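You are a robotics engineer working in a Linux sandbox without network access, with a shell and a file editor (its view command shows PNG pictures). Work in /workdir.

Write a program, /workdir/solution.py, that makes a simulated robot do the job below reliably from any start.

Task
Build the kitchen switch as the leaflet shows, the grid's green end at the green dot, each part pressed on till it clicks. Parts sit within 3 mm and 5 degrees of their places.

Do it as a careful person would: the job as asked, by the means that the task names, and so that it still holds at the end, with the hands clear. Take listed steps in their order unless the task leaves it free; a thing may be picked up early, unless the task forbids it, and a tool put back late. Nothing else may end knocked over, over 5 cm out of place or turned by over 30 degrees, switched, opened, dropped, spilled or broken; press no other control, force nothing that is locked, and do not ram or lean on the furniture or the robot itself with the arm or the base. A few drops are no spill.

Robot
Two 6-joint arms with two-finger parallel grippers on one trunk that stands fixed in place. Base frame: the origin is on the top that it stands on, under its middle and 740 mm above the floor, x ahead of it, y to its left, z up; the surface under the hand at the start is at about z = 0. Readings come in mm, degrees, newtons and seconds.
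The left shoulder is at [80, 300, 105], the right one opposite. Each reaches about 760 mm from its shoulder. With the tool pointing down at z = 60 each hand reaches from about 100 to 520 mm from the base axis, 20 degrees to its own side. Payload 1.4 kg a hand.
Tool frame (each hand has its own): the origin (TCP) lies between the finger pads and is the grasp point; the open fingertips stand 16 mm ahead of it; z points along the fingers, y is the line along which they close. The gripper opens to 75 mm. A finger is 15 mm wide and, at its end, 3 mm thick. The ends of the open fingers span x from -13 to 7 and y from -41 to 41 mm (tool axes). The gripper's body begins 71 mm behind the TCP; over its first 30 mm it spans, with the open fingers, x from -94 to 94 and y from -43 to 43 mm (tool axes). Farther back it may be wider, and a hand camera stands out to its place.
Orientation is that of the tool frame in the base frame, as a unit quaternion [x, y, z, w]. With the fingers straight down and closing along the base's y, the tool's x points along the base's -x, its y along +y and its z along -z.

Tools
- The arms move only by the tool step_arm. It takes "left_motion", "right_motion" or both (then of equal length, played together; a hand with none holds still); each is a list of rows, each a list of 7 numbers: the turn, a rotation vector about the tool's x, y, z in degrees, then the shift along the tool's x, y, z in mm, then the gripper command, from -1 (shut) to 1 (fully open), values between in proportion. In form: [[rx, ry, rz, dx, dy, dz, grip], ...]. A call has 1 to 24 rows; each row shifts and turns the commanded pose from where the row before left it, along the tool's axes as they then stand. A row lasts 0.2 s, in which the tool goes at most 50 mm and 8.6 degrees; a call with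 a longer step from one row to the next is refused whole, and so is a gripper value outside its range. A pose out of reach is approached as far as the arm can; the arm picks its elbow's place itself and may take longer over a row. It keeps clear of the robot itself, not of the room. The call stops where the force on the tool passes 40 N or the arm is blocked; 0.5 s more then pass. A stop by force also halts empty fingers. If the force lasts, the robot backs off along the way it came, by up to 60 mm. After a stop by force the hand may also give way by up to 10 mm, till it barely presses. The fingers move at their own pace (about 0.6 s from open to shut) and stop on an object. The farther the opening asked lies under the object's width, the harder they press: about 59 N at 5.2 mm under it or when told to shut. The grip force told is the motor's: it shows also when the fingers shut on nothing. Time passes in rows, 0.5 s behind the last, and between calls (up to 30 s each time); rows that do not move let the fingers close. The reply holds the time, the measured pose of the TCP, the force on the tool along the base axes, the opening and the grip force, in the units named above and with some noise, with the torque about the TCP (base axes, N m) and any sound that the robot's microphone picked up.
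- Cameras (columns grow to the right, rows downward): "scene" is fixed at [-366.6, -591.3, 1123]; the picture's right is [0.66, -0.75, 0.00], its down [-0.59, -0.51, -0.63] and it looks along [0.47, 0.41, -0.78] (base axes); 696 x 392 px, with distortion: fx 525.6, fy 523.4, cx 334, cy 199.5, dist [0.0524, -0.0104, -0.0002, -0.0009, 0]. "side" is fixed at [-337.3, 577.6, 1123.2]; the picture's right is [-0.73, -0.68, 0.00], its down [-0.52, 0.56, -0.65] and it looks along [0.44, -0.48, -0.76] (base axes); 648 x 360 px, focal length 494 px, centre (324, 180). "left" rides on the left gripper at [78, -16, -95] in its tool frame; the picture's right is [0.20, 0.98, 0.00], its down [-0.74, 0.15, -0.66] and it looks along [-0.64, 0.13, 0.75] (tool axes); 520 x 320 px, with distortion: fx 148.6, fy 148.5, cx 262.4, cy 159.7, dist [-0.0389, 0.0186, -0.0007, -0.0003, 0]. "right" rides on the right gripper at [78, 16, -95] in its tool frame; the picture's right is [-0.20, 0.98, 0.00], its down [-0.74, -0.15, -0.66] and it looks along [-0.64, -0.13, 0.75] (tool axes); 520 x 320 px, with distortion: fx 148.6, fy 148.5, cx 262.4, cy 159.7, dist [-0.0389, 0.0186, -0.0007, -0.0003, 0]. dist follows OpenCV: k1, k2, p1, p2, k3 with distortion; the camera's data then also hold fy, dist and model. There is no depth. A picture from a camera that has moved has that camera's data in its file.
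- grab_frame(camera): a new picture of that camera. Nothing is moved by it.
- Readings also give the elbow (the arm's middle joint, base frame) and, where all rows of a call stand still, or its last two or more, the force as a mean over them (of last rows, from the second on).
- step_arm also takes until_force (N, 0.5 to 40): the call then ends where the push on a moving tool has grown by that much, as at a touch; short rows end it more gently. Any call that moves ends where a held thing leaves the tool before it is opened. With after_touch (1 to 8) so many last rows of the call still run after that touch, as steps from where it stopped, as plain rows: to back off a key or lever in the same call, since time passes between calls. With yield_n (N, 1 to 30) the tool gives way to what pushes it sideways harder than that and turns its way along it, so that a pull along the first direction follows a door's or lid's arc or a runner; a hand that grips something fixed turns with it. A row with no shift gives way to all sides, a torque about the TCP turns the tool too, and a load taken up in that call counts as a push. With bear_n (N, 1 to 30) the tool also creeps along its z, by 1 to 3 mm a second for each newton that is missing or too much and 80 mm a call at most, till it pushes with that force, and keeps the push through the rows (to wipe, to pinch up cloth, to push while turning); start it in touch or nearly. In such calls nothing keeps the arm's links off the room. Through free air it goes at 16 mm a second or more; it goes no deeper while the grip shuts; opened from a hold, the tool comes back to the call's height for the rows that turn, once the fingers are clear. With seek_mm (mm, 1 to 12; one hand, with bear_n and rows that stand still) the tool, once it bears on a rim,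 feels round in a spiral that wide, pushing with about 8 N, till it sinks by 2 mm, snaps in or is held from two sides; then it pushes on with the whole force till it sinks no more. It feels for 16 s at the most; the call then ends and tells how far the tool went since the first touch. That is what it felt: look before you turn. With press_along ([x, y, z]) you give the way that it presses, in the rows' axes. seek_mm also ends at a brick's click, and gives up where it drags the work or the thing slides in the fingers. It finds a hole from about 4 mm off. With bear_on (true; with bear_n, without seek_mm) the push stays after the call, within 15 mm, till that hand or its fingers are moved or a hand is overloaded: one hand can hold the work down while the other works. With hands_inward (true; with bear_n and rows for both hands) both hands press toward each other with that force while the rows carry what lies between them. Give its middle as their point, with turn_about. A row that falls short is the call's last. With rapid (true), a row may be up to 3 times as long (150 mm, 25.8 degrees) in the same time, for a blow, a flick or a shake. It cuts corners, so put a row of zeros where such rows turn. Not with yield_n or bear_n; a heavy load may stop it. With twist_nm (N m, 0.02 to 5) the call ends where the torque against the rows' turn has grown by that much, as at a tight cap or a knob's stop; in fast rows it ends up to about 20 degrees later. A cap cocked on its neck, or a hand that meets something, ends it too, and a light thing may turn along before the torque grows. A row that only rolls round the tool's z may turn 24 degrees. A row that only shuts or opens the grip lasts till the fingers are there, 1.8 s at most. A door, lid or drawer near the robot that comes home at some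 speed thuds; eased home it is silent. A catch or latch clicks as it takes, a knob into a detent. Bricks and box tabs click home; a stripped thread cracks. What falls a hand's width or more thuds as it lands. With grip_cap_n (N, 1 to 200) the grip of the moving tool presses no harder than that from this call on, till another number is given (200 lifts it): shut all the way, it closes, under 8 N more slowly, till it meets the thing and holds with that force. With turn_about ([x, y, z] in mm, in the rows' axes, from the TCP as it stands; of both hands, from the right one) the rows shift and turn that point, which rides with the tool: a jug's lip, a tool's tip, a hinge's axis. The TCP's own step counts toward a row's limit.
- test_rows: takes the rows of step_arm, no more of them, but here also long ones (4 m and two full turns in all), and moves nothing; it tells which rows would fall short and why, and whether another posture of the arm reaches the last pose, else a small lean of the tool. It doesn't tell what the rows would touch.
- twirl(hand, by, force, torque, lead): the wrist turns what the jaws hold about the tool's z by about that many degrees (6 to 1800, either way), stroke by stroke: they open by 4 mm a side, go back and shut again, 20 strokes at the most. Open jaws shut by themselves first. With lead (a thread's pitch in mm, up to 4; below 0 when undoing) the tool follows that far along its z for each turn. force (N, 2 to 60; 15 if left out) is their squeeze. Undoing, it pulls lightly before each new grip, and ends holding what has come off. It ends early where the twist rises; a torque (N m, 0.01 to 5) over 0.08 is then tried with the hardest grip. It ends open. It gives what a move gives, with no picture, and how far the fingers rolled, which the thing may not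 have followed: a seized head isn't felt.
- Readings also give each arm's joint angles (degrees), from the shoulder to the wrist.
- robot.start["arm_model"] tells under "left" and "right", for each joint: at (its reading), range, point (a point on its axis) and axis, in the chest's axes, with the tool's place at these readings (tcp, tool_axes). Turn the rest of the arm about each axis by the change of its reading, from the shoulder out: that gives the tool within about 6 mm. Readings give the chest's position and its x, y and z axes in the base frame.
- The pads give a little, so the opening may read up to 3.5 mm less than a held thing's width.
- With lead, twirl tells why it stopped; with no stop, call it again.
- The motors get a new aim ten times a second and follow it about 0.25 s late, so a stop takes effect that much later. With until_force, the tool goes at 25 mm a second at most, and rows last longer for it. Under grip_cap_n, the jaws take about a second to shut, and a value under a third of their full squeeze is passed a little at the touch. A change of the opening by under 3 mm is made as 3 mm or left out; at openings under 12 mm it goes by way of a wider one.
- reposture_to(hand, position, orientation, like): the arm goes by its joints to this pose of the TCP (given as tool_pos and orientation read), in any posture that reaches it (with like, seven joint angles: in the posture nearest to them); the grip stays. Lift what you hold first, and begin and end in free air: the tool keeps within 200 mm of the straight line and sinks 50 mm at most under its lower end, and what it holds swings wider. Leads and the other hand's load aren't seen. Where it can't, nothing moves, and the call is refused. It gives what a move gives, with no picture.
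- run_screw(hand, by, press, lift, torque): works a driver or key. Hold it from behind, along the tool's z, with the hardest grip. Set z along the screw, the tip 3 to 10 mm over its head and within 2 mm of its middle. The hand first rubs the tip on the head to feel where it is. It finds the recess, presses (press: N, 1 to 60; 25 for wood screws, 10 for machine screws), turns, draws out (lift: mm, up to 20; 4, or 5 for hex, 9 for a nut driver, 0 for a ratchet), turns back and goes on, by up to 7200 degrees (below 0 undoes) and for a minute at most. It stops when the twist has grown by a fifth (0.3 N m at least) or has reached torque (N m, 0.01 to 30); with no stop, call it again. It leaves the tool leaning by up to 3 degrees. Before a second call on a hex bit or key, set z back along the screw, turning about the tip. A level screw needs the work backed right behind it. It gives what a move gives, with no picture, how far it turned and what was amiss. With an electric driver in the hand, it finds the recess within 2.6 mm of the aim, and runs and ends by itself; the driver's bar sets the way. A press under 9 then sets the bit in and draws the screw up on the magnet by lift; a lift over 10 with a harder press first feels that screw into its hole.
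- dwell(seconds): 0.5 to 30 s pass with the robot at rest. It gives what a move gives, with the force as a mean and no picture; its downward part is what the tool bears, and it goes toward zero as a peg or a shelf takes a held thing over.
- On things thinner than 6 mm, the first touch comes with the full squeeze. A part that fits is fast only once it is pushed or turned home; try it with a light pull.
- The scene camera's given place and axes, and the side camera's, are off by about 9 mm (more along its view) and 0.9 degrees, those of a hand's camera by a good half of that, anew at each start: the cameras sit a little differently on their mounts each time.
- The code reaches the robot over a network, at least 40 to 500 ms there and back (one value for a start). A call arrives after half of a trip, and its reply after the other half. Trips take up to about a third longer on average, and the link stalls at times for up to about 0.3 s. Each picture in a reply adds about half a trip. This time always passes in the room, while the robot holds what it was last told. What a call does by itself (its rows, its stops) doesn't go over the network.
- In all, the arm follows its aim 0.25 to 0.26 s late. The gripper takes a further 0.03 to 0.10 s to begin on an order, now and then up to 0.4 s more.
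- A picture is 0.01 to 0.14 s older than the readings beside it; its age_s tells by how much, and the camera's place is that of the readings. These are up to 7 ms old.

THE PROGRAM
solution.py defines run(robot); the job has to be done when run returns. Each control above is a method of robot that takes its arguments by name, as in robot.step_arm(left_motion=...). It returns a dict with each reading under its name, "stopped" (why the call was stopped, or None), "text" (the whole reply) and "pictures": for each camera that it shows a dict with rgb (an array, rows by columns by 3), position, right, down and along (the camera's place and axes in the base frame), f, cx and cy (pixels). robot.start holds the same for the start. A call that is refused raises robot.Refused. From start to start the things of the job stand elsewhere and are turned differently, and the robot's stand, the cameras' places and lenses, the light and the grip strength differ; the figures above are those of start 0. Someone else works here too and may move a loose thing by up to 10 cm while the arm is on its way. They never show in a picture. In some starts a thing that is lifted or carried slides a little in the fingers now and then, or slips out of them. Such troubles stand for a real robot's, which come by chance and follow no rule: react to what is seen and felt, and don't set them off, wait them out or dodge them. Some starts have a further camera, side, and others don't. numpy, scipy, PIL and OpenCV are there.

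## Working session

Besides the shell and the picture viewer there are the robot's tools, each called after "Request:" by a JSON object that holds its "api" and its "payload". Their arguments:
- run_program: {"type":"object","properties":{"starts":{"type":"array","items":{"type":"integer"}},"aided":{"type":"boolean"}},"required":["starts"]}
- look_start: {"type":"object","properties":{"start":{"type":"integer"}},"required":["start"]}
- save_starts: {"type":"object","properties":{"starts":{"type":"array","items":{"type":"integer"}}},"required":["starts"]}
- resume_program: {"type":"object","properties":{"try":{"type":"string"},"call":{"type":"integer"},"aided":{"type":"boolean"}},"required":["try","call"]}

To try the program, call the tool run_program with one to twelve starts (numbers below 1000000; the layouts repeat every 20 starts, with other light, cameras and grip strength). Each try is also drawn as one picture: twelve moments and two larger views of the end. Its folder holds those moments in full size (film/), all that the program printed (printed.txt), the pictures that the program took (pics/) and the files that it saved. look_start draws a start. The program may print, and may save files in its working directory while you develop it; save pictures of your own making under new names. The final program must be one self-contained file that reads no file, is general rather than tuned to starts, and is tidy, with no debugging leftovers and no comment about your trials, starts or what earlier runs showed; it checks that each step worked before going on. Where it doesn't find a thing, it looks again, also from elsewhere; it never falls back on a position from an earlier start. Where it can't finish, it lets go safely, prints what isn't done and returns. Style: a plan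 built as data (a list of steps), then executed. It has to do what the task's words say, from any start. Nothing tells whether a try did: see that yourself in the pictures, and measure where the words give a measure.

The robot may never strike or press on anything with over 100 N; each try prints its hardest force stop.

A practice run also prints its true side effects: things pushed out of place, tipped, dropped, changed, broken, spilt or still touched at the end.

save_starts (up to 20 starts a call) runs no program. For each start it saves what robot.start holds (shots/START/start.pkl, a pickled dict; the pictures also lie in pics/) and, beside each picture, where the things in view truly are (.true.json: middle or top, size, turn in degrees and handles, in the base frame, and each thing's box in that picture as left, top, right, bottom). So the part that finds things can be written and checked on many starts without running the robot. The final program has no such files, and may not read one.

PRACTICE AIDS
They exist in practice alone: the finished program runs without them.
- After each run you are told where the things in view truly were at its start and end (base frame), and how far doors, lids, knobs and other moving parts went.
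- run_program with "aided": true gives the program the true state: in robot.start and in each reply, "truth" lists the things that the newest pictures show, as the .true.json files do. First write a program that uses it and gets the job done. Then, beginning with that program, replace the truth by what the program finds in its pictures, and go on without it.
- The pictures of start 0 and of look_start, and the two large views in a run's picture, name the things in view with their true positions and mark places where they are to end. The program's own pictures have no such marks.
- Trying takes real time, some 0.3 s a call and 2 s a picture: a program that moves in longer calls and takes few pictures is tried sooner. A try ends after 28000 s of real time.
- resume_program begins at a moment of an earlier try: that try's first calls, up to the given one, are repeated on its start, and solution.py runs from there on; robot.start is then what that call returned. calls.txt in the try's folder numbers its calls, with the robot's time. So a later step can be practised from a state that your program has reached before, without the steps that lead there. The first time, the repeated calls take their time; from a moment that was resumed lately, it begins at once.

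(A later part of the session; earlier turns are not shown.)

```bash
cd /workdir; cat src/s4_view.py src/s5_search.py
```

```text
from s3_models import *  # DEV


# ------------------------------------------------------------------------------- pictures

ZOOM = 2
EDGE_BIAS = 0.4
VIEW_SLACK = spread(0.5, 0.5, 0.5, 0.2, 0.2, 0.2)
WIDE, NEAR, FINE = (24, 16, 12, 8, 6, 4, 3), (10, 8, 6, 4, 3, 3), (4, 3, 3)


@lru_cache(maxsize=8)
def lens_maps(fx, fy, cx, cy, dist, width, height):
    lens = np.array([[fx, 0, cx - 0.5], [0, fy, cy - 0.5], [0, 0, 1]])
    ideal = np.array([[fx * ZOOM, 0, cx * ZOOM - 0.5], [0, fx * ZOOM, cy * ZOOM - 0.5], [0, 0, 1]])
    return cv2.initUndistortRectifyMap(lens, np.array(dist), None, ideal, (width * ZOOM, height * ZOOM), cv2.CV_32FC1)


class View:
    """An enlarged picture without distortion, its camera's pose and what blocks its sight."""

    def __init__(self, picture, pose, blinds=()):
        height, width = picture["rgb"].shape[:2]
        maps = lens_maps(picture["f"], picture.get("fy", picture["f"]), picture["cx"], picture["cy"],
                         tuple(picture.get("dist", [0.0] * 5)), width, height)
        self.image = cv2.remap(picture["rgb"], *maps, cv2.INTER_CUBIC, borderMode=cv2.BORDER_REPLICATE)
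        self.focal = picture["f"] * ZOOM
        self.centre = np.array([picture["cx"], picture["cy"]]) * ZOOM - 0.5
        self.pose, self.blinds = pose, list(blinds)
        self.wood = np.median(picture["rgb"][::8, ::8], axis=(0, 1)) * (1.03, 0.95, 0.85)

    def pixels(self, points):
        """Where points, given in the camera's frame, lie in the picture."""
        return points[..., :2] / np.maximum(points[..., 2:], 1) * self.focal + self.centre

    def colours(self, pixels):
        pixels = pixels.astype(np.float32)
        return cv2.remap(self.image, pixels, None, cv2.INTER_LINEAR, borderMode=cv2.BORDER_REPLICATE).astype(np.float32)

    @cached_property
    def soft(self):
        """The picture at half its size; a fourth channel tells where the sight is clear."""
        small = cv2.pyrDown(self.image)
        height, width = small.shape[:2]
        pixels = np.stack(np.meshgrid(np.arange(6, 2 * width, 16), np.arange(6, 2 * height, 16)), axis=-1)
        rays = np.dstack([(pixels - self.centre) / self.focal, np.ones(pixels.shape[:2])]) * 400
        clear = self.shows(rays.reshape(-1, 3), rim=0).reshape(pixels.shape[:2])
        return np.dstack([small, cv2.resize(cv2.erode(np.uint8(clear) * 255, np.ones((2, 2))), (width, height))])

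    def shows(self, points, others=(), rim=6):
        """Which points, given in the camera's frame, are in the picture and not hidden."""
        pixels = self.pixels(points)
        seen = (points[:, 2] > 15) & ((pixels > rim) & (pixels < np.array(self.image.shape[1::-1]) - rim)).all(1)
        for shape, pose in self.blinds + [(shape, inv(self.pose) @ pose) for shape, pose in others]:
            back = inv(pose)
            rays, middle = points[seen], apply(pose, shape.middle)
            foot = np.clip(rays @ middle / (rays ** 2).sum(1), 0, 1)
            near = np.flatnonzero(seen)[np.linalg.norm(rays * foot[:, None] - middle, axis=1) < shape.radius]
            seen[near] = ~shape.hides(apply(back, points[near]), back[:3, 3])
        return seen

    def edges(self, pixels, normals, reach):
        """Offsets and strengths of the picture's edges along each normal."""
        offsets = np.arange(-reach - 2.0, reach + 3)
        across = pixels[:, None] + normals[:, None] * offsets[:, None]
        along = normals[:, None, ::-1] * (1, -1)
        profile = sum(self.colours(across + along * k) for k in (-3, -1, 1, 3)) / 4
        slope = np.linalg.norm(profile[:, 2:] - profile[:, :-2], axis=2) / np.sqrt(profile[:, 1:-1].mean(2) + 15)
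        a, b, c = slope[:, :-2], slope[:, 1:-1], slope[:, 2:]
        peak = (b > a) & (b >= c)
        return offsets[2:-2] + peak * 0.5 * (a - c) / np.minimum(a - 2 * b + c, -1e-6), peak * b ** 2 / (b ** 2 + 1)


class Match:
    """The edges that one view shows near the outline of a shape at a pose."""

    def __init__(self, view, shape, pose, reach, others=()):
        self.shape, self.pose = shape, pose
        local = inv(view.pose) @ pose
        place, along, weight = shape.outline(inv(local)[:3, 3])
        self.blur = (inv(local)[:3, 3] - shape.middle) * EDGE_BIAS / shape.radius
        points = apply(local, place)
        seen = view.shows(points, others)
        self.share = weight[seen].sum() / max(weight.sum(), 1e-9)
        self.place, points = place[seen], points[seen]
        pixels = view.pixels(points)
        tangent = (view.pixels(points + along[seen] @ local[:3, :3].T * 0.1) - pixels) * 10
        length = np.linalg.norm(tangent, axis=1) + 1e-9
        normals = tangent[:, ::-1] * (-1, 1) / length[:, None]
        self.weight = weight[seen] * length / ZOOM
        self.offsets, self.strengths = view.edges(pixels, normals, reach) if seen.any() else np.zeros((2, 0, 1))
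        depth = points[:, 2:]
        slope = np.column_stack([normals, -(normals * points[:, :2]).sum(1) / depth[:, 0]]) * view.focal / depth
        slope = slope @ local[:3, :3]
        self.slopes = np.hstack([slope, np.radians(np.cross(self.place - shape.middle, slope))])

    def pull(self, pose, sigma, slack):
        """Information and gradient toward the best pose, where the view may be off by its slack.

        Blurred edges make a small thing look larger or smaller, so its distance has further slack.
        """
        depth = slack[:, :3] @ self.blur
        slack = slack - np.outer(depth, depth) / (1 + depth[:3] @ self.blur)
        asked = own = untwist(inv(self.pose) @ pose, self.shape.middle)
        for _ in range(2):
            fits = self.strengths * np.exp(-0.5 * ((self.offsets - (self.slopes @ own)[:, None]) / sigma) ** 2)
            total = fits.sum(1)
            self.misses = (fits * self.offsets).sum(1) / (total + 1e-9)
            self.trust = self.weight * total / (total + 0.15) / (4 * sigma ** 2)
            self.information = self.slopes.T @ (self.slopes * self.trust[:, None])
            doubt = np.linalg.inv(self.information + slack)
            own = doubt @ (self.slopes.T @ (self.trust * self.misses) + slack @ asked)
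        self.found = fits.max(1)
        return slack - slack @ doubt @ slack, slack @ (own - asked)


def sigmas(reach):
    return reach * np.array([0.5, 0.35, 0.25])


class Fit:
    """The pose near a first guess at which a shape's edges agree best with some views."""

    def __init__(self, shape, guess, views, trust, reaches=NEAR, others=(), centre=None, slack=VIEW_SLACK):
        pose, centre = guess, guess if centre is None else centre
        for reach in reaches:
            self.matches = [Match(view, shape, pose, reach, others) for view in views]
            for sigma in sigmas(reach):
                pulls = [match.pull(pose, sigma, slack) for match in self.matches]
                self.information = sum(information for information, _ in pulls)
                gradient = sum(gradient for _, gradient in pulls) - trust @ untwist(inv(centre) @ pose, shape.middle)
                pose = pose @ twist(np.linalg.solve(self.information + trust, gradient), shape.middle)
        self.pose = pose

    @cached_property
    def score(self):
        """The share of the edges that were found, across that direction in which it is least."""
        normals, weight, found = (np.concatenate([getattr(match, key) for match in self.matches])
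                                  for key in ("slopes", "weight", "found"))
        normals = normals[:, :3] / np.linalg.norm(normals[:, :3], axis=1, keepdims=True)
        moments = normals[:, :, None] * normals[:, None] + 0.03 * np.eye(3)
        return eigh(np.tensordot(weight * found, moments, 1), np.tensordot(weight, moments, 1) + 5 * np.eye(3))[0][0]
from s4_view import *  # DEV


# --------------------------------------------------------------------------------- search

DIRECTIONS = 12
LAYER = 4.0


# Tints as log(red / green), log(blue / green), counted from those of the boards' wood.
NEUTRAL = np.array([-0.1, 0.16], np.float32)
TINTS = {"green": (-0.66, -0.28), "red": (0.78, 0.06), "yellow": (0.06, -0.7), "blue": (-0.41, 0.49)}
PAINTS = [*TINTS, "dark", "grey", "white"]


def ramp(x, low, high):
    return np.clip((x - low) / (high - low), 0, 1)


def paint_odds(colours, wood):
    """How much some colours look like each of the paints."""
    r, g, b = np.moveaxis(np.log((colours + 8) / np.float32(wood + 8)), -1, 0)
    light, u, v = (r + g + b) / 3, r - g - NEUTRAL[0], b - g - NEUTRAL[1]
    odds = []
    for x, y in np.float32(list(TINTS.values())) - NEUTRAL:
        along, across = (u * x + v * y) / (x * x + y * y), np.abs(v * x - u * y) / (x * x + y * y)
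        odds.append(ramp(along - across, 0.2, 0.5))
    plain = ramp(np.hypot(u, v), 0.2, 0.08)
    return odds + [plain * ramp(light, -0.1, -0.45), plain * ramp(light, 0.25, -0.05), plain * ramp(light, -0.15, 0.25)]


def telling(spots, paints):
    """The spots of those paints that can be told, with equal shares for each paint."""
    keep = np.isin(paints, PAINTS)
    indices = np.array([PAINTS.index(paint) for paint in paints[keep]], int)
    return spots[keep], indices, 1 / np.bincount(indices)[indices] / max(len(set(indices)), 1)


def seen_colours(view, shape, pose, others=()):
    """The colours that a view has where it should show a shape, and the shape's spots and paints there."""
    local = inv(view.pose) @ pose
    spots, paints = shape.patches(inv(local)[:3, 3])
    points = apply(local, spots)
    seen = view.shows(points, others)
    return view.colours(view.pixels(points)[None])[0][seen], spots[seen], paints[seen]


def paint_score(views, shape, pose, others=()):
    """How well the views show the least of a shape's paints where it belongs."""
    odds = {}
    for view in views:
        colours, _, paints = seen_colours(view, shape, pose, others)
        for paint, values in zip(PAINTS, paint_odds(colours, view.wood)):
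            odds.setdefault(paint, []).extend(values[paints == paint])
    return min((np.mean(values) for values in odds.values() if len(values) > 5), default=0.5)


class Evidence:
    """What some views agree on over a patch of the table: edges and paints, layer by layer."""

    def __init__(self, views, low, high, step):
        self.views, self.step = views, step
        self.grid = np.stack(np.meshgrid(*(np.arange(a, b, step) for a, b in zip(low, high))), axis=-1)
        self.layers = {}
        self.sight = unit(np.mean([view.pose[:3, 3] for view in views], axis=0) - [*self.grid.mean((0, 1)), 0])

    def layer(self, level):
        if level not in self.layers:
            points = np.dstack([self.grid, np.full(self.grid.shape[:2], level * LAYER)])
            total, sums = 0.15, 0.0
            for view in self.views:
                local = apply(inv(view.pose), points).astype(np.float32)
                sample = cv2.remap(view.soft, np.float32(view.pixels(local) / 2), None, cv2.INTER_LINEAR).astype(np.float32)
                colours, clear = sample[..., :3], cv2.erode(sample[..., 3], None) > 250
                steepness = np.float32(view.pose[2, 3] - level * LAYER) / np.linalg.norm(local, axis=2)
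                weight = clear * (local[..., 2] > 15) * steepness ** 2
                dx, dy = (cv2.Sobel(colours, -1, *order, scale=0.25) for order in ((1, 0), (0, 1)))
                power = (dx * dx + dy * dy).sum(2) + colours.mean(2) + 15
                maps = [(dx * dx - dy * dy).sum(2) / power, 2 * (dx * dy).sum(2) / power, *paint_odds(colours, view.wood)]
                total, sums = total + weight, sums + np.array(maps) * weight
            cosine, sine, *paints = (sums / total).astype(np.float32)
            angles = np.arange(DIRECTIONS) * 2 * np.pi / DIRECTIONS
            edges = [cv2.GaussianBlur(-cosine * np.cos(a) - sine * np.sin(a), None, 0.7).astype(np.float32) for a in angles]
            self.layers[level] = edges + paints
        return self.layers[level]

    def scores(self, shape, pose):
        """How well the shape at this pose, shifted to each point of the patch, explains the views."""
        eye = apply(inv(pose), apply(pose, shape.middle) + 1000 * self.sight)
        place, along, weight = shape.outline(eye)
        along = along @ pose[:3, :3].T
        along = along - along[:, 2:] * self.sight / self.sight[2]
        weight = weight * np.minimum(np.linalg.norm(along, axis=1), 1)
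        maps = np.round(np.arctan2(along[:, 1], along[:, 0]) / np.pi * DIRECTIONS) % DIRECTIONS
        spots, paints = shape.patches(eye)
        spots, paints, shares = telling(spots, paints)
        points = apply(pose, np.vstack([place, spots]))
        cells = np.column_stack([points / (self.step, self.step, LAYER), np.r_[maps, DIRECTIONS + paints]]).round().astype(int)
        cells, which = np.unique(cells, axis=0, return_inverse=True)
        weights = np.bincount(which.ravel(), np.r_[weight / weight.sum(), 0.5 * shares])
        rim, (height, width) = np.abs(cells[:, :2]).max(), self.grid.shape[:2]
        total = np.zeros((height + 2 * rim, width + 2 * rim), np.float32)
        for (x, y, level, index), weight in zip(cells, weights.astype(np.float32)):
            total[rim - y:rim - y + height, rim - x:rim - x + width] += self.layer(level)[index] * weight
        return total[rim:-rim, rim:-rim]

    def search(self, shape, poses, count, free=lambda pose: True):
        """The likeliest free places for a shape in any of some poses about the origin."""
        peaks = []
        for pose in poses:
            scores = self.scores(shape, pose)
            rows, columns = np.nonzero(scores >= cv2.dilate(scores, np.ones((9, 9))))
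            for i in np.argsort(-scores[rows, columns])[:6]:
                peaks.append((scores[rows[i], columns[i]], shift(*self.grid[rows[i], columns[i]], 0) @ pose))
        found = []
        for score, pose in sorted(peaks, key=lambda peak: -peak[0]):
            if all(shape.mismatch(pose, other) > 3 * self.step + 0.15 * shape.radius for _, other in found) and free(pose):
                found.append((score, pose))
            if len(found) == count:
                break
        return found
```

```bash
cd /workdir; cat src/s6_arm.py src/s7_room.py
```

```text
from s5_search import *  # DEV


# ----------------------------------------------------------------------------------- arms

# An arm's errors: joint offsets, flex per N m, play, the camera's seat and the arm's stand.
OFFSETS, FLEX, PLAY, SEAT, STAND = (slice(6 * i, 6 * i + 6) for i in range(5))
USUAL_ERRORS = np.concatenate([[0, 0.25, -0.65, 0, 0, 0], [0, 0.055, 0.12, 0.36, 0.9, 0], [-0.07, -0.03, -0.02, -0.02, -0.02, -0.01],
                               np.zeros(6), [0, 0, 0, 0, -0.9, 0]])
ERROR_SIZES = np.concatenate([[1.8, 0.7, 0.7, 2.2, 2.2, 2.5], [0.01, 0.04, 0.1, 0.2, 0.25, 0.2], np.full(6, 0.04),
                              [4.5, 4, 5.5, 0.5, 0.5, 0.5], [1.5, 2, 1.5, 0.5, 0.5, 0.1]])
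USUAL_FRICTION = np.array([0.55, 1.05, 1.0, 0.85, 0.9, 0.8])
USUAL_LOADS = np.array([0, 8.5, 5.3, 0.4, 0, 0])
STIFFNESS = np.array([1.4, 1.4, 1.4, 0.175, 0.175, 0.175])
LANDING_SCATTER = 0.14
SHOULDER = np.eye(6)[1]


LAND = []  # DEV
def note(*a): print(*a, file=open("notes.txt", "a"))  # DEV
class Trouble(Exception):
    """A step went wrong in a way that a new attempt may mend."""


def rotation_of(quaternion):
    axis, w = np.array(quaternion[:3]), quaternion[3]
    return turn(*unit(axis) * 2 * np.degrees(np.arctan2(np.linalg.norm(axis), w)))


def quaternion_of(pose):
    vector = np.radians(untwist(pose)[3:])
    half = np.linalg.norm(vector) / 2
    return [*map(float, unit(vector) * np.sin(half)), float(np.cos(half))]


def turn_slopes(axes, pivots, point):
    """Shift of a point and turn for one degree about each axis."""
    return np.hstack([np.radians(np.cross(axes, point - pivots)), axes]).T


def twist_slopes(frame, pivot, point):
    """The same for a twist along a frame's axes."""
    axes = frame[:3, :3].T
    return np.hstack([np.pad(axes.T, ((0, 3), (0, 0))), turn_slopes(axes, pivot, point)])


def jacobian(side, q, point):
    frames = links(side, q)
    return turn_slopes(world_axes(side, frames), frames[:, :3, 3], point)


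class Posture:
    """What the motors read, and which way each joint turned last."""

    def __init__(self, side, joints, ways):
        self.side, self.joints, self.ways = side, joints, ways
        self.torques = gravity_torques(side, joints)

    def true_joints(self, errors):
        return self.joints + errors[OFFSETS] + errors[FLEX] * self.torques + errors[PLAY] * self.ways

    def tool(self, errors):
        return twist(errors[STAND], shoulder(self.side)) @ forward(self.side, self.true_joints(errors))


def camera_seat(side, errors):
    return twist(errors[SEAT], MOUNTS[side][:3, 3]) @ MOUNTS[side]


class HandView(View):
    """A hand camera's picture, placed by its arm's calibration."""

    def __init__(self, picture, arm):
        super().__init__(picture, None)
        self.arm, self.posture, self.opening = arm, arm.posture, arm.opening
        self.place()

    def place(self):
        self.seat = camera_seat(self.arm.side, self.arm.errors)
        self.tool = self.posture.tool(self.arm.errors)
        self.pose = self.tool @ self.seat
        self.wood = self.wood if self.arm.wood is None else self.arm.wood
        self.blinds = [(hand_blind(round(self.opening), 1.5), inv(self.seat))]

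    def slopes(self, point):
        """How each of the arm's errors twists the camera about a point."""
        side = self.arm.side
        joints = jacobian(side, self.posture.true_joints(self.arm.errors), point)
        return np.hstack([joints, joints * self.posture.torques, joints * self.posture.ways,
                          twist_slopes(self.tool, self.pose[:3, 3], point), twist_slopes(np.eye(4), shoulder(side), point)])


class Drag:
    """Learns how far each joint trails its aim, by the way it turns and the load that it bears."""

    def __init__(self, side):
        self.side = side
        self.weights = np.outer(USUAL_FRICTION, (0, 1, 0, 0))
        self.doubt = np.tile(np.diag(np.square([0.3, 0.2, 0.2, 0.15])), (6, 1, 1))

    def features(self, joints, ways):
        loads = (gravity_torques(self.side, joints) - USUAL_LOADS) / (1, 3, 1.5, 0.7, 0.5, 1)
        return np.column_stack([np.ones(6), ways * np.ones(6), loads, ways * loads])

    def leads(self, joints, ways):
        """The leads that turn the joints; with no way, those at which they are as loath to turn either way."""
        return (self.weights * self.features(joints, ways)).sum(1)

    def learn(self, joints, ways, misses, distance):
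        self.doubt[:, 0, 0] += 0.002 + 0.0006 * min(distance, 40)
        for j, row in enumerate(self.features(joints, ways)):
            if ways[j]:
                gain = self.doubt[j] @ row / (row @ self.doubt[j] @ row + LANDING_SCATTER ** 2)
                self.weights[j] += gain * np.clip(misses[j], -0.7, 0.7)
                self.doubt[j] -= np.outer(gain, row @ self.doubt[j])


class Arm:
    """One arm: its readings, its calibration and joint moves that allow for friction."""

    def __init__(self, robot, name):
        self.robot, self.name, self.side = robot, name, SIDES[name]
        self.errors = USUAL_ERRORS.copy()
        self.drag = Drag(self.side)
        self.posture, self.held, self.grasp, self.wood, self.clicks = None, None, None, None, 0
        self.read(robot.start)
        self.aim, self.asked_opening = self.joints, FULL_OPENING

    def read(self, reply):
        reading = {key: np.array(reply[f"{self.name}_{key}"])
                   for key in ("joint angles", "tool_pos", "orientation", "opening", "force")}
        joints = np.delete(reading["joint angles"], 2)
        tool = forward(self.side, joints)
        miss = np.concatenate([reading["tool_pos"] - tool[:3, 3],
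                               untwist(rotation_of(reading["orientation"]) @ inv(tool))[3:]])
        slopes, trust = jacobian(self.side, joints, tool[:3, 3]), spread(0.1, 0.1, 0.1, 0.07, 0.07, 0.07)
        joints = joints + np.linalg.solve(slopes.T @ trust @ slopes + spread(*[0.05] * 6), slopes.T @ trust @ miss)
        ways = np.zeros(6) if self.posture is None else np.clip(self.posture.ways + (joints - self.joints) / 0.15, -1, 1)
        self.posture, self.joints = Posture(self.side, joints, ways), joints
        self.opening, self.force = float(reading["opening"]), reading["force"]
        self.listen(reply)

    def listen(self, reply):
        sounds = [line for line in reply["text"].splitlines() if line.startswith("heard")]
        self.clicks += any("snap" in line or "click" in line for line in sounds)
        for line in reply.get("text", "").splitlines():  # DEV
            if not line.startswith(("t:", "left_", "right_", "chest", "left joints", "right joints", "camera", "picture", "taken", "stops so")): note("   >>", line[:200])  # DEV

    @property
    def tool(self):
        return self.posture.tool(self.errors)

    def tool_at(self, joints):
        return Posture(self.side, joints, np.zeros(6)).tool(self.errors)

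    def joints_for(self, tool):
        """The readings at which the tool truly has this pose."""
        true = inverse(self.side, inv(twist(self.errors[STAND], shoulder(self.side))) @ tool)
        if np.isnan(true).any():
            return true
        joints = true - self.errors[OFFSETS]
        return joints - self.errors[FLEX] * gravity_torques(self.side, joints)

    def look(self):
        reply = self.robot.grab_frame(camera=self.name)
        self.listen(reply)
        return HandView(reply["pictures"][self.name], self)

    def resync(self):
        """Sets the commanded pose to where the arm is."""
        tool = forward(self.side, self.joints)
        self.aim = self.joints
        try:
            self.read(self.robot.reposture_to(hand=self.name, position=tool[:3, 3].tolist(), orientation=quaternion_of(tool),
                                              like=np.insert(self.joints, 2, 0).tolist()))
        except self.robot.Refused:
            pass

    def send(self, aims, **options):
        """Plays joint aims as rows; returns the last reply."""
        grip, steps = 2 * self.asked_opening / FULL_OPENING - 1, []
        for before, aim in zip([self.aim, *aims], aims):
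            distance, angle = apart(forward(self.side, before), forward(self.side, aim))
            steps += list(np.linspace(before, aim, int(max(distance / 44, angle / 7.5)) + 2)[1:])
        for first in range(0, len(steps), 24):
            rows = []
            for aim in steps[first:first + 24]:
                step = untwist(inv(forward(self.side, self.aim)) @ forward(self.side, aim))
                rows.append([*step[3:].tolist(), *step[:3].tolist(), float(grip)])
                self.aim = aim
            reply = self.robot.step_arm(**{self.name + "_motion": rows}, **options)
            self.read(reply)
            if reply["stopped"]:
                self.resync()
                break
            if "out of reach" in reply["text"]:
                self.resync()
                raise Trouble(f"the {self.name} arm fell short of its path")
        return reply

    def timed(self, path, speed):
        """Rows along a joint path that start and end gently; speed in mm a row."""
        tools = [forward(self.side, q) for q in path]
        steps = [max(distance, 5.5 * angle) for distance, angle in map(apart, tools, tools[1:])]
        along = np.concatenate([[0], np.cumsum(steps)])
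        count = int(along[-1] / speed) + 3
        pace = np.minimum(np.minimum(np.arange(count), np.arange(count)[::-1]) + 0.6, 2.2)
        marks = np.cumsum(pace) / pace.sum() * along[-1]
        return np.column_stack([np.interp(marks, along, column) for column in np.transpose(path)])

    def aimed(self, joints, ways=0):
        return joints + self.drag.leads(joints, ways)

    def follow(self, path, speed=30.0, free=True):
        """Moves through joint readings, each joint aimed ahead by its friction; then relaxes."""
        start = self.joints
        rows = self.timed([start, *path], speed)
        ways, aims, stuck_at, turned_at = np.zeros(6), [], start, start
        for i, row in enumerate(rows):
            ahead = rows[min(i + 1, len(rows) - 1)] - stuck_at
            turning = (np.abs(ahead) > 0.1) & (np.sign(ahead) != ways)
            ways, turned_at = np.where(turning, np.sign(ahead), ways), np.where(turning, stuck_at, turned_at)
            stuck_at = np.where(ways * (row - stuck_at) > 0, row, stuck_at)
            aims.append(self.aimed(row, ways))
        reply = self.send(aims + [aims[-1]] * 2 + [self.aimed(rows[-1])] * 2)
        if free and not reply["stopped"]:
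            LAND.append(("follow", self.side, rows[-1], ways * (np.abs(rows[-1] - turned_at) > 0.8), rows[-1] - self.joints, aims[-1] - self.joints))  # DEV
            self.drag.learn(rows[-1], ways * (np.abs(rows[-1] - turned_at) > 0.8), rows[-1] - self.joints, np.abs(rows[-1] - start).max())
        return reply

    def raised(self, joints, height):
        """The posture from which the shoulder alone lowers the tool by that height."""
        rate = jacobian(self.side, joints, forward(self.side, joints)[:3, 3])[2, 1]
        return joints + SHOULDER * height / min(rate, -1.5)

    def lift(self, height):
        return self.follow([self.raised(self.joints, height)], 14, free=False)

    def nudge(self, step, ways):
        """Turns some joints by a little: as they stick and jump, they are backed off and come up anew."""
        target = self.joints + step
        back = self.aimed(target - 1.3 * ways, -ways)
        run = [self.aimed(target - left * ways, ways) for left in (0.9, 0.35, 0, 0, 0)]
        self.send([back, back, *run, self.aimed(target)])
        LAND.append(("nudge", self.side, target, ways, target - self.joints, run[-1] - self.joints))  # DEV
        self.drag.learn(target, ways, target - self.joints, 0)

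    def line_up(self, goal, points, tolerance):
        """Nudges joints till the shoulder alone would bring some points of the hand to their goal.

        Returns the posture that the shoulder has to complete.
        """
        spots = apply(self.tool_at(goal), points)
        slopes = np.vstack([jacobian(self.side, goal + self.errors[OFFSETS], spot)[:3] for spot in spots]) / np.sqrt(len(spots))
        sinking = slopes[2::3].sum(0) / slopes[2::3, 1].sum()
        slopes = slopes - np.outer(slopes[:, 1], sinking)
        groups = [list(group) for count in range(1, 6) for group in itertools.combinations((0, 2, 3, 4, 5), count)]
        for count in range(12):
            miss = slopes @ (self.joints - goal)
            if np.linalg.norm(miss) < tolerance * (1 + count / 12):
                break
            options = []
            for group in groups:
                step = np.zeros(6)
                step[group] = -np.linalg.lstsq(slopes[:, group], miss, rcond=None)[0]
                scatter = np.linalg.norm(slopes[:, group]) * LANDING_SCATTER
                options.append((np.linalg.norm(miss + slopes @ step) ** 2 + 0.4 * scatter ** 2, step))
            step = min(options, key=lambda option: option[0])[1]
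            self.nudge(step, np.where(np.abs(step) > 0.7, np.sign(step), (step != 0) * np.where(sinking < -0.05, -1, 1)))
        note("   land", count, "%.2f" % np.linalg.norm(miss))  # DEV
        return self.joints + SHOULDER * (goal[1] - self.joints[1] - sinking @ ((self.joints - goal) * (1 - SHOULDER)))

    def lower(self, joints):
        """Turns only the shoulder to its angle in a posture; the aim stays ahead."""
        path = self.timed([self.joints, self.joints + SHOULDER * (joints - self.joints)], 10)
        return self.send([self.aimed(row, SHOULDER) for row in (*path, path[-1], path[-1])])

    def descend(self, joints, tolerance):
        """Lowers the hand by the shoulder to within some mm of a posture, unless it meets something."""
        self.lower(joints)
        within = (joints - self.raised(joints, tolerance))[1]
        for _ in range(4):
            step = SHOULDER * (joints - self.joints)
            if not within < abs(step[1]) < 1.2:
                break
            self.nudge(step, SHOULDER)
        self.relax()

    def relax(self):
        rest = self.aimed(self.joints)
        if np.abs(self.aim - rest).max() > 0.5:
            self.send([(self.aim + rest) / 2, rest, rest])

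    def bear(self, base, point, force):
        """Aims each joint beyond a posture by what it takes to push a point down with a force."""
        torques = -force * np.degrees(jacobian(self.side, base + self.errors[OFFSETS], point)[2]) / 1000
        aim = self.aimed(base, SHOULDER) + torques / STIFFNESS
        return self.send([*np.linspace(self.aim, aim, 4)[1:], aim])

    def set_opening(self, opening, **options):
        self.asked_opening = opening
        return self.send([self.aim], **options)

    def balls(self, joints, opening):
        """Balls that cover the hand and those that cover the arm up to it, in the room."""
        tool = self.tool_at(joints)
        hand = hand_balls(self.side, round(opening))
        frames = links(self.side, joints + self.errors[OFFSETS])
        wrist = [(*apply(frames[3], (x, 0, z)), 42) for x, z in ((0, 0), (WRIST, 0), (WRIST, 50))]
        forearm = [(*apply(frames[2], (x, 0, 55)), 38) for x in range(0, 220, 40)]
        upper = [(*apply(frames[1], (0, 0, z)), 45) for z in range(0, 280, 38)]
        return np.column_stack([apply(tool, hand[:, :3]), hand[:, 3]]), np.array(wrist + forearm), np.array(upper)
from s6_arm import *  # DEV


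# ------------------------------------------------------------------------ room and routes

class Thing:
    """Something on the table: its shape, the attitudes in which it rests and, while known, its pose."""

    def __init__(self, name, shape, pose=None, tilts=(0,)):
        self.name, self.shape, self.pose = name, shape, pose
        self.attitudes = [turn(0, -tilt, 0) for tilt in tilts]
        self.last_seen = None

    @property
    def middle(self):
        return apply(self.pose, self.shape.middle)

    def lose(self):
        self.last_seen, self.pose = self.middle, None


ROBOT_FEET = Shape([drum("dark", (110, 0), (110, 900), sides=8)]
                   + [piece for y in (-300, 300) for piece in (drum("dark", (110, 0), (110, 150), at=(60, y), sides=8),
                                                               box("dark", 110, 230, 0, 25, (60, y)))], 50)
# Till the room has been seen, the hands keep above the work and out of the table's far side.
UNSEEN = Shape([box("dark", 2000, 2000, 0, 60), Solid("dark", [(x + 0.4 * z, y, z) for x in (425, 900)
                                                              for y in (-900, 900) for z in (0, 300)])], 50)
ROOMY = 40.0
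PARKED = np.array([-20.0, 0, 82, 82, 90, 0])


def gap_to(balls, shape, pose):
    """The least distance of some balls from a shape, told up to ROOMY."""
    near = np.linalg.norm(balls[:, :3] - apply(pose, shape.middle), axis=1) - balls[:, 3] < shape.radius + ROOMY
    gaps = shape.gaps(apply(inv(pose), balls[near, :3])).min(-1) - balls[near, 3]
    return gaps.min(initial=ROOMY)


def gap_between(some, others):
    distances = np.linalg.norm(some[:, None, :3] - others[:, :3], axis=2)
    return (distances - some[:, 3:] - others[:, 3]).min()


class NoWay(Trouble):
    """There is no clear way to a posture."""


class Room:
    """What the arms have to keep clear of."""

    def __init__(self, arms):
        self.arms, self.things, self.unseen = arms, [], True

    def obstacles(self, but=()):
        held = [arm.held for arm in self.arms]
        known = [(thing.shape, thing.pose) for thing in self.things
                 if thing.pose is not None and thing not in but and thing not in held]
        return known + [(UNSEEN, np.eye(4))] * self.unseen

    def gauge(self, arm, opening=None, obstacles=None, load=None):
        """A function that tells how clear a posture is with the other arm parked; the load is (shape, pose in the hand)."""
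        opening = arm.opening if opening is None else opening
        obstacles = self.obstacles() if obstacles is None else obstacles
        other, = (each for each in self.arms if each is not arm)
        hand, *limbs = other.balls(PARKED, other.opening)
        other_balls = np.vstack([hand[::7] + (0, 0, 0, 15), hand[-8:], *limbs])
        cargo = np.zeros((0, 3)) if load is None else apply(load[1], load[0].lines[0][::3])

        def clearance(joints):
            if joint_room(joints) < 2:
                return -99.0
            hand, forearm, upper = arm.balls(joints, opening)
            coarse = np.vstack([hand[::15], hand[-28:], forearm[:3]])
            own = min(gap_between(coarse, upper), gap_between(np.vstack([coarse, forearm]), other_balls) - 10,
                      gap_to(coarse, ROBOT_FEET, np.eye(4)))
            balls = np.vstack([hand, forearm, np.pad(apply(arm.tool_at(joints), cargo), ((0, 0), (0, 1)))])
            return min(own - 5, (balls[:, 2] - balls[:, 3]).min(), *(gap_to(balls, *thing) for thing in obstacles))

        return clearance

    def route(self, arm, goal, margin):
        """A joint path to the goal, arched as little as will keep the margin."""
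        clearance = self.gauge(arm, load=arm.held and (arm.held.shape, arm.grasp))
        start = arm.joints
        t = np.linspace(0, 1, int(np.abs(goal - start).max() / 3) + 14)[:, None]
        from_end = np.minimum(t, 1 - t)
        ends = np.where(t < 0.5, clearance(start), clearance(goal))
        needed = np.minimum(margin, ends - 1 + margin * from_end / 0.2)[:, 0]
        best = (-np.inf, None)
        for lift, stretch in sorted(itertools.product((0, 4, 9, 16, 26, 38, 52), (0, 8, 18, 32, -10, -22)), key=np.linalg.norm):
            wait = 0.15 if lift or stretch else 0.0
            path = start + (goal - start) * np.clip((t - wait) / (1 - 2 * wait), 0, 1)
            path = path - np.sin(np.minimum(from_end / 0.25, 1) * np.pi / 2) * (0, lift, stretch, 0, 0, 0)
            spare = np.inf
            for joints, need in zip(path, needed):
                spare = min(spare, clearance(joints) - need)
                if spare < best[0]:
                    break
            if spare >= 0:
                return path
            best = max(best, (spare, path), key=lambda pair: pair[0])
        if best[0] < -0.6 * margin:
            raise NoWay(f"the {arm.name} arm has no clear way")
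        return best[1]

    def travel(self, arm, goal, margin=12.0):
        reply = arm.follow(self.route(arm, goal, margin))
        if reply["stopped"]:
            raise Trouble(f"the {arm.name} arm was stopped on its way: {reply['stopped']}")

    def park(self, arm):
        if np.abs(arm.joints - PARKED).max() > 3:
            self.travel(arm, PARKED)

    def make_room_for(self, arm):
        for other in self.arms:
            if other is not arm:
                self.park(other)

    def tour(self, arm, postures):
        """Views from those of some postures to which there is a way."""
        views = []
        for joints in postures:
            try:
                self.travel(arm, joints, 15)
            except NoWay:
                continue
            views.append(arm.look())
        return views

    def viewpoints(self, arm, target, distances, count, lean, scatter=0.0, margin=15.0):
        """Unlike postures from which the hand's camera sees a point or what lies round it, in a handy order."""
        random, clearance = np.random.default_rng(len(self.things) + int(abs(arm.joints).sum())), self.gauge(arm)
        swing, found = bearing(target - shoulder(arm.side)), []
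        for _ in range(150 * count):
            yaw, pitch, roll = random.uniform(-1, 1, 3) * (115, lean, lean)
            tool = turn(0, 0, swing + yaw) @ turn(0, pitch, 0) @ turn(roll, 0, 0) @ DOWNWARD
            sight = unit((random.uniform(-0.45, -0.25), random.uniform(-0.2, 0.2), 1)) * random.uniform(*distances)
            spot = target + random.uniform(-1, 1, 3) * (scatter, scatter, 0)
            tool[:3, 3] = spot - tool[:3, :3] @ (MOUNTS[arm.side][:3, 3] + sight)
            joints = arm.joints_for(tool)
            if joint_room(joints) > 4 and clearance(joints) >= margin:
                found.append(joints)
            if len(found) == 8 * count:
                break
        weights = np.array([1.5, 1.5, 1.5, 1, 1.5, 0.6])
        chosen = found[:1]
        while found and len(chosen) < count:
            chosen.append(max(found, key=lambda q: np.linalg.norm((q - chosen) * weights, axis=1).min()))
        ordered = [arm.joints]
        while chosen:
            ordered.append(chosen.pop(int(np.linalg.norm((chosen - ordered[-1]) * weights, axis=1).argmin())))
        return ordered[1:]
```

```bash
cd /workdir; cat src/s8_calib.py src/s9_survey.py src/s10_parts.py
```

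```text
from s7_room import *  # DEV


# ---------------------------------------------------------------------------- calibration

JOINT_NOISE = 0.06
SIGHTING_NOISE = np.linalg.inv(spread(0.3, 0.3, 0.3, 0.12, 0.12, 0.12))
FINGER_NOISE = np.linalg.inv(spread(0.3, 0.3, 0.5, 0.3, 0.3, 0.3))
MARK_SIZES = np.array([25.0, 25, 5])
ON_TABLE = [0, 1, 5]


def in_axes(pose, slopes):
    """Slopes of a twist in the room, told along the axes of a pose."""
    return np.kron(np.eye(2), pose[:3, :3].T) @ slopes


def best_fit(shape, guess, view, doubt, others=(), on_table=True):
    """The best of as many fits as the doubt about the guess calls for, if it is good enough for that doubt."""
    match = Match(view, shape, guess, 3, others)
    if match.share < 0.35:
        return None
    blur = np.sqrt(((match.slopes @ doubt) * match.slopes).sum(1).mean())
    offsets = np.random.default_rng(0).multivariate_normal(np.zeros(6), doubt, min(int(blur / 1.5), 8))
    seeds = [guess] + [guess @ twist(x, shape.middle) for x in offsets]
    if blur > 8 and on_table:
        centred, reach = shift(*-guess[:3, 3]) @ guess, shape.radius + 40
        evidence = Evidence([view], guess[:2, 3] - reach, guess[:2, 3] + reach, 3)
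        found = evidence.search(shape, [centred @ turn(0, 0, yaw) for yaw in (-8, -4, 0, 4, 8)], 3)
        seeds += [pose for _, pose in found]
    reaches = WIDE if blur > 8 else NEAR if blur > 2 else NEAR[2:]
    best = max((Fit(shape, seed, [view], np.linalg.inv(doubt) / 4, reaches, others, guess) for seed in seeds),
               key=lambda fit: fit.score)
    return best if best.score > (0.33 if blur > 8 else 0.22) and best.matches[0].share > 0.35 else None


class Calibration:
    """Both arms' errors and the places of the landmarks, from all that the hand cameras saw."""

    def __init__(self, arms):
        self.arms, self.marks, self.views, self.sightings, self.misfits = arms, [], [], {}, {}
        self.usual, self.sizes = np.tile(USUAL_ERRORS, 2), np.tile(ERROR_SIZES, 2)
        self.values, self.doubt = self.usual.copy(), np.diag(self.sizes ** 2)

    def add_mark(self, thing, within=25.0):
        place = [*thing.pose[:2, 3], bearing(thing.pose[:, 0])]
        self.marks.append(thing)
        self.usual, self.values, self.sizes = np.r_[self.usual, place], np.r_[self.values, place], np.r_[self.sizes, MARK_SIZES]
        self.doubt = block_diag(self.doubt, np.diag(np.square([within, within, within / 4])))

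    def forget(self, arm):
        self.sightings = {key: value for key, value in self.sightings.items() if key[0].arm is not arm}
        self.views = [view for view in self.views if view.arm is not arm]
        self.solve()

    def columns(self, item):
        if item in self.arms:
            return self.arms.index(item) * len(USUAL_ERRORS) + np.arange(len(USUAL_ERRORS))
        return 2 * len(USUAL_ERRORS) + 3 * self.marks.index(item) + np.arange(3)

    def expect(self, view, mark):
        """A landmark's pose before the camera, its slopes and its noise; the mark None stands for the fingers."""
        slopes, columns = np.zeros((6, len(self.values))), self.columns(view.arm)
        if mark is None:
            middle = finger_outline(view.opening).middle
            slopes[:, columns[SEAT]] = -twist_slopes(np.eye(4), view.seat[:3, 3], middle)
            return inv(view.seat), slopes, FINGER_NOISE
        slopes[:, columns] = -in_axes(mark.pose, view.slopes(mark.middle))
        slopes[:, self.columns(mark)] = in_axes(mark.pose, np.eye(6)[:, ON_TABLE])
        joints = slopes[:, columns[OFFSETS]] * JOINT_NOISE
        return inv(view.pose) @ mark.pose, slopes, joints @ joints.T + SIGHTING_NOISE

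    def sight(self, view, mark, others=()):
        """Looks for a landmark in a view; tells whether it was seen well."""
        shape = finger_outline(view.opening) if mark is None else mark.shape
        expected, slopes, noise = self.expect(view, mark)
        fit = best_fit(shape, view.pose @ expected, view, slopes @ self.doubt @ slopes.T + 4 * noise, others, bool(mark))
        self.sightings.pop((view, mark), None)
        if fit is None:
            return False
        own = np.linalg.inv(fit.matches[0].information + 1e-4 * np.eye(6))
        self.sightings[view, mark] = (inv(view.pose) @ fit.pose, shape.middle, own)
        self.scores = getattr(self, "scores", {}); self.scores[view, mark] = fit.score  # DEV
        return True

    def sight_fingers(self, views):
        """Finds the fingers in what stays the same in some views."""
        still = copy.copy(views[0])
        still.place()
        still.image, still.blinds = np.median([view.image for view in views], axis=0).astype(np.uint8), []
        self.still = getattr(self, "still", []) + [still]  # DEV
        return self.sight(still, None)

    def learn(self, views, mark, others=()):
        """Takes in what some views show of a landmark; returns the share of them that agree well."""
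        self.views += [view for view in views if view not in self.views]
        for view in views:
            view.place()
            if self.sight(view, mark, others):
                self.solve(1)
        for view in views:
            if self.misfits.get((view, mark), np.inf) > 10:
                self.sight(view, mark, others)
        self.solve(3)
        return np.mean([self.misfits.get((view, mark), np.inf) < 25 for view in views])

    def solve(self, rounds=2):
        for _ in range(rounds):
            information = np.diag(self.sizes ** -2)
            gradient, self.misfits = information @ (self.usual - self.values), {}
            for (view, mark), (seen, middle, own) in self.sightings.items():
                view.seat = camera_seat(view.arm.side, view.arm.errors)
                expected, slopes, noise = self.expect(view, mark)
                miss, trust = untwist(inv(expected) @ seen, middle), np.linalg.inv(own + noise)
                self.misfits[view, mark] = miss @ trust @ miss
                fresh = miss @ np.linalg.solve(own + noise + slopes @ self.doubt @ slopes.T, miss)
                trust = trust / (1 + fresh / 12)
                information = information + slopes.T @ trust @ slopes
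                gradient = gradient + slopes.T @ trust @ miss
            self.doubt = np.linalg.inv(information)
            self.values = self.values + self.doubt @ gradient
            for arm in self.arms:
                arm.errors = self.values[self.columns(arm)]
            for mark in self.marks:
                x, y, yaw = self.values[self.columns(mark)]
                mark.pose = shift(x, y, 0) @ turn(0, 0, yaw)
            for view in self.views:
                view.place()
from s8_calib import *  # DEV


# --------------------------------------------------------------------------------- survey

LOOSE = spread(15, 15, 15, 4, 4, 4)
STANDING = spread(15, 15, 0.5, 0.2, 0.2, 3)
BOARDS = {"left": FRAME_BOARD, "right": MODULE_BOARD}


def yaws(first, last, step):
    return [turn(0, 0, yaw) for yaw in np.arange(first, last, step)]


def stood(pose):
    """The nearest pose that stands flat on the table."""
    return shift(*pose[:2, 3], 0) @ turn(0, 0, bearing(pose[:, 0]))


def fixed_view(picture):
    pose = shift(*picture["position"])
    left, _, right = np.linalg.svd(np.column_stack([picture["right"], picture["down"], picture["along"]]))
    pose[:3, :3] = left @ right
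    return View(picture, pose)


class Survey:
    """Finds what stands fast on the table and calibrates the arms on it."""

    def __init__(self, robot, room):
        self.robot, self.room, self.calibration = robot, room, Calibration(room.arms)
        self.block, self.boards, self.overviews = Thing("block", BLOCK), {}, {}

    def fixed_views(self):
        names = [name for name in self.robot.start["pictures"] if name not in SIDES]
        return [fixed_view(self.robot.grab_frame(camera=name)["pictures"][name]) for name in names]

    def scan(self, arm, ahead):
        """Looks down along the arm's half of the table."""
        spots = [shift(ahead, y * arm.side, 140) for y in (400, 250, 100)]
        tools = [spot @ turn(0, 0, bearing(spot[:3, 3] - shoulder(arm.side)) / 2) @ DOWNWARD for spot in spots]
        views = self.room.tour(arm, [arm.joints_for(tool) for tool in tools])
        self.room.park(arm)
        return views

    def find_block(self):
        """The block is where two views agree that it is."""
        self.fixed = self.fixed_views()
        sightings, pending = [], list(self.fixed)
        for ahead, arm in itertools.product((290, 230, 330), self.room.arms):
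            pending += self.scan(arm, ahead)[:0:-1]
            while pending:
                view = pending.pop(0)
                for score, pose in Evidence([view], (60, -300), (520, 300), 3).search(BLOCK, yaws(0, 360, 6), 3):
                    fit = Fit(BLOCK, pose, [view], LOOSE, WIDE if isinstance(view, HandView) else NEAR)
                    if fit.score > 0.25 and score > 0.35:
                        sightings.append((score + fit.score, view, stood(fit.pose)))
                for _, first, pose in sorted(sightings, key=lambda sighting: -sighting[0])[:2]:
                    if any(other is not first and BLOCK.mismatch(pose, place) < 50 for _, other, place in sightings):
                        self.block.pose = pose
                        self.calibration.add_mark(self.block)
                        self.room.things.append(self.block)
                        return
        raise Trouble("the block wasn't found")

    def calibrate(self, arm):
        """Views the block from all round, with the fingers at two openings."""
        calibration = self.calibration
        postures = self.room.viewpoints(arm, self.block.middle + 22 * UP, (160, 250), 12, 34)
        wide = self.room.tour(arm, postures[:-3])
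        arm.set_opening(40)
        narrow = self.room.tour(arm, postures[-3:])
        arm.set_opening(FULL_OPENING)
        if calibration.learn(wide + narrow, self.block) < 0.6 or not calibration.sight_fingers(wide):
            calibration.forget(arm)
            raise Trouble(f"the {arm.name} arm's views of the block don't agree")
        calibration.sight_fingers(narrow)
        calibration.solve()

    def overview(self, arm, middle):
        return self.room.tour(arm, self.room.viewpoints(arm, middle, (190, 230), 9, 12, 85))

    def find_board(self, arm):
        """Finds the arm's board, which also calibrates the arm where the parts lie."""
        views, others = self.overview(arm, np.array([310.0, 290 * arm.side, 15])), [(BLOCK, self.block.pose)]
        shape, middle = BOARDS[arm.name], np.array([330, 300 * arm.side])
        found = Evidence(views, middle - 270, middle + 270, 3).search(shape, yaws(-135, -44, 3), 3)
        fit = max((Fit(shape, pose, views, STANDING, NEAR, others, slack=VIEW_SLACK / 25) for _, pose in found),
                  key=lambda fit: fit.score)
        if fit.score < 0.12:
            raise Trouble(f"the {arm.name} board wasn't found")
        board = self.boards[arm] = Thing("board", shape, stood(fit.pose))
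        self.room.things.append(board)
        self.calibration.add_mark(board, 3)
        self.calibration.learn(views, board, others)
        self.calibration.learn(views, self.block)
        arm.wood = np.median(np.vstack([seen_colours(view, shape, board.pose, others)[0] for view in views]), axis=0)
        for view in views:
            view.place()
        self.overviews[arm] = views
        self.room.park(arm)
        note("board", fit.score)  # DEV

    def find_leaflet(self):
        """Seen roughly by a fixed camera, then fitted in the hands' views."""
        guesses = [pose for view in self.fixed
                   for _, pose in Evidence([view], (330, -560), (800, 560), 5).search(LEAFLET, yaws(-120, -59, 3), 2)]
        views = sorted(self.calibration.views, key=lambda view: -Match(view, LEAFLET, guesses[0], 3).share)[:8]
        guesses += [guess @ shift(x, y, 0) for guess in guesses for x, y in ((20, 0), (-20, 0), (0, 15), (0, -15))]
        fit = max((Fit(LEAFLET, guess, views, STANDING, WIDE[:-1], slack=VIEW_SLACK / 4) for guess in guesses),
                  key=lambda fit: fit.score)
        note("leaflet", fit.score)  # DEV
        if fit.score < 0.15:
            self.fixed = self.fixed_views()
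            raise Trouble("the leaflet wasn't found")
        self.room.things.append(Thing("leaflet", LEAFLET, stood(fit.pose)))
from s9_survey import *  # DEV


# ---------------------------------------------------------------------------------- parts

RESTING = spread(5, 5, 5, 14, 14, 14)
LEAST_MERIT = 0.12


def resting(shape, attitude, support):
    """The pose in which a shape with this attitude has its middle over the origin and touches the support."""
    x, y, _ = apply(attitude, shape.middle)
    return shift(-x, -y, support - apply(attitude, shape.corners)[:, 2].min()) @ attitude


def collide(shape, pose, other_shape, other_pose):
    core = np.vstack([shape.hull.corners * k + shape.middle * (1 - k) for k in (0.3, 0.7)])
    return (other_shape.hull.gaps(apply(inv(other_pose) @ pose, core)) < 0).mean() > 0.2


def best_views(views, shape, pose, count, others=()):
    """The views that show most of a shape."""
    return sorted(views, key=lambda view: -Match(view, shape, pose, 3, others).weight.sum())[:count]


def search_poses(thing, supports):
    step = 15 if thing.shape.radius < 40 else 6
    poses = []
    for attitude, support in itertools.product(thing.attitudes, supports):
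        folds = len(thing.shape.symmetries) if abs(attitude[2, 2]) > 0.999 else 1
        poses += [yaw @ resting(thing.shape, attitude, support) for yaw in yaws(0, 360 / folds, step)]
    return poses


class Sight:
    """A thing's best fit from a guess and from some guesses that lean, and its merit by edges and paints."""

    def __init__(self, thing, guess, views, others=(), tries=0):
        shape, self.thing, self.views = thing.shape, thing, views
        leans = np.random.default_rng(1).normal(size=(tries, 6)) * (1.5, 1.5, 1.5, *[min(250 / shape.radius, 18)] * 3)
        fit = max((Fit(shape, guess @ twist(x, shape.middle), views, RESTING, NEAR[:-1], others, guess)
                   for x in [np.zeros(6), *leans]), key=lambda fit: fit.score)
        self.pose, self.information = fit.pose, fit.information
        lowest = apply(fit.pose, shape.corners)[:, 2].min()
        self.merit = fit.score * (0.2 + 0.8 * paint_score(views, shape, fit.pose, others)) * (lowest > -5)


def recognise(things, evidence, supports, others):
    """Gives their poses to those of some things that the evidence shows, the surest first."""
    def free(thing, pose):
        return not any(collide(thing.shape, pose, *other) for other in others)

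    others, sights = list(others), []
    for thing in things:
        found = evidence.search(thing.shape, search_poses(thing, supports), 5, lambda pose: free(thing, pose))
        guesses = [pose for _, pose in found]
        if thing.pose is not None:
            guesses.append(thing.pose)
            thing.lose()
        sights += [Sight(thing, pose, best_views(evidence.views, thing.shape, pose, 5, others), others) for pose in guesses]
    while sights:
        thing = max(sights, key=lambda sight: sight.merit).thing
        rivals = sorted((sight for sight in sights if sight.thing is thing), key=lambda sight: -sight.merit)[:3]
        best = max((Sight(thing, rival.pose, rival.views, others, 4) for rival in rivals if rival.merit >= rivals[0].merit / 3),
                   key=lambda sight: sight.merit * free(thing, sight.pose))
        thing.merit = best.merit  # DEV
        if best.merit > LEAST_MERIT and free(thing, best.pose):
            thing.pose = best.pose
            others.append((thing.shape, thing.pose))
        sights = [sight for sight in sights if sight.thing is not thing and free(sight.thing, sight.pose)]
```

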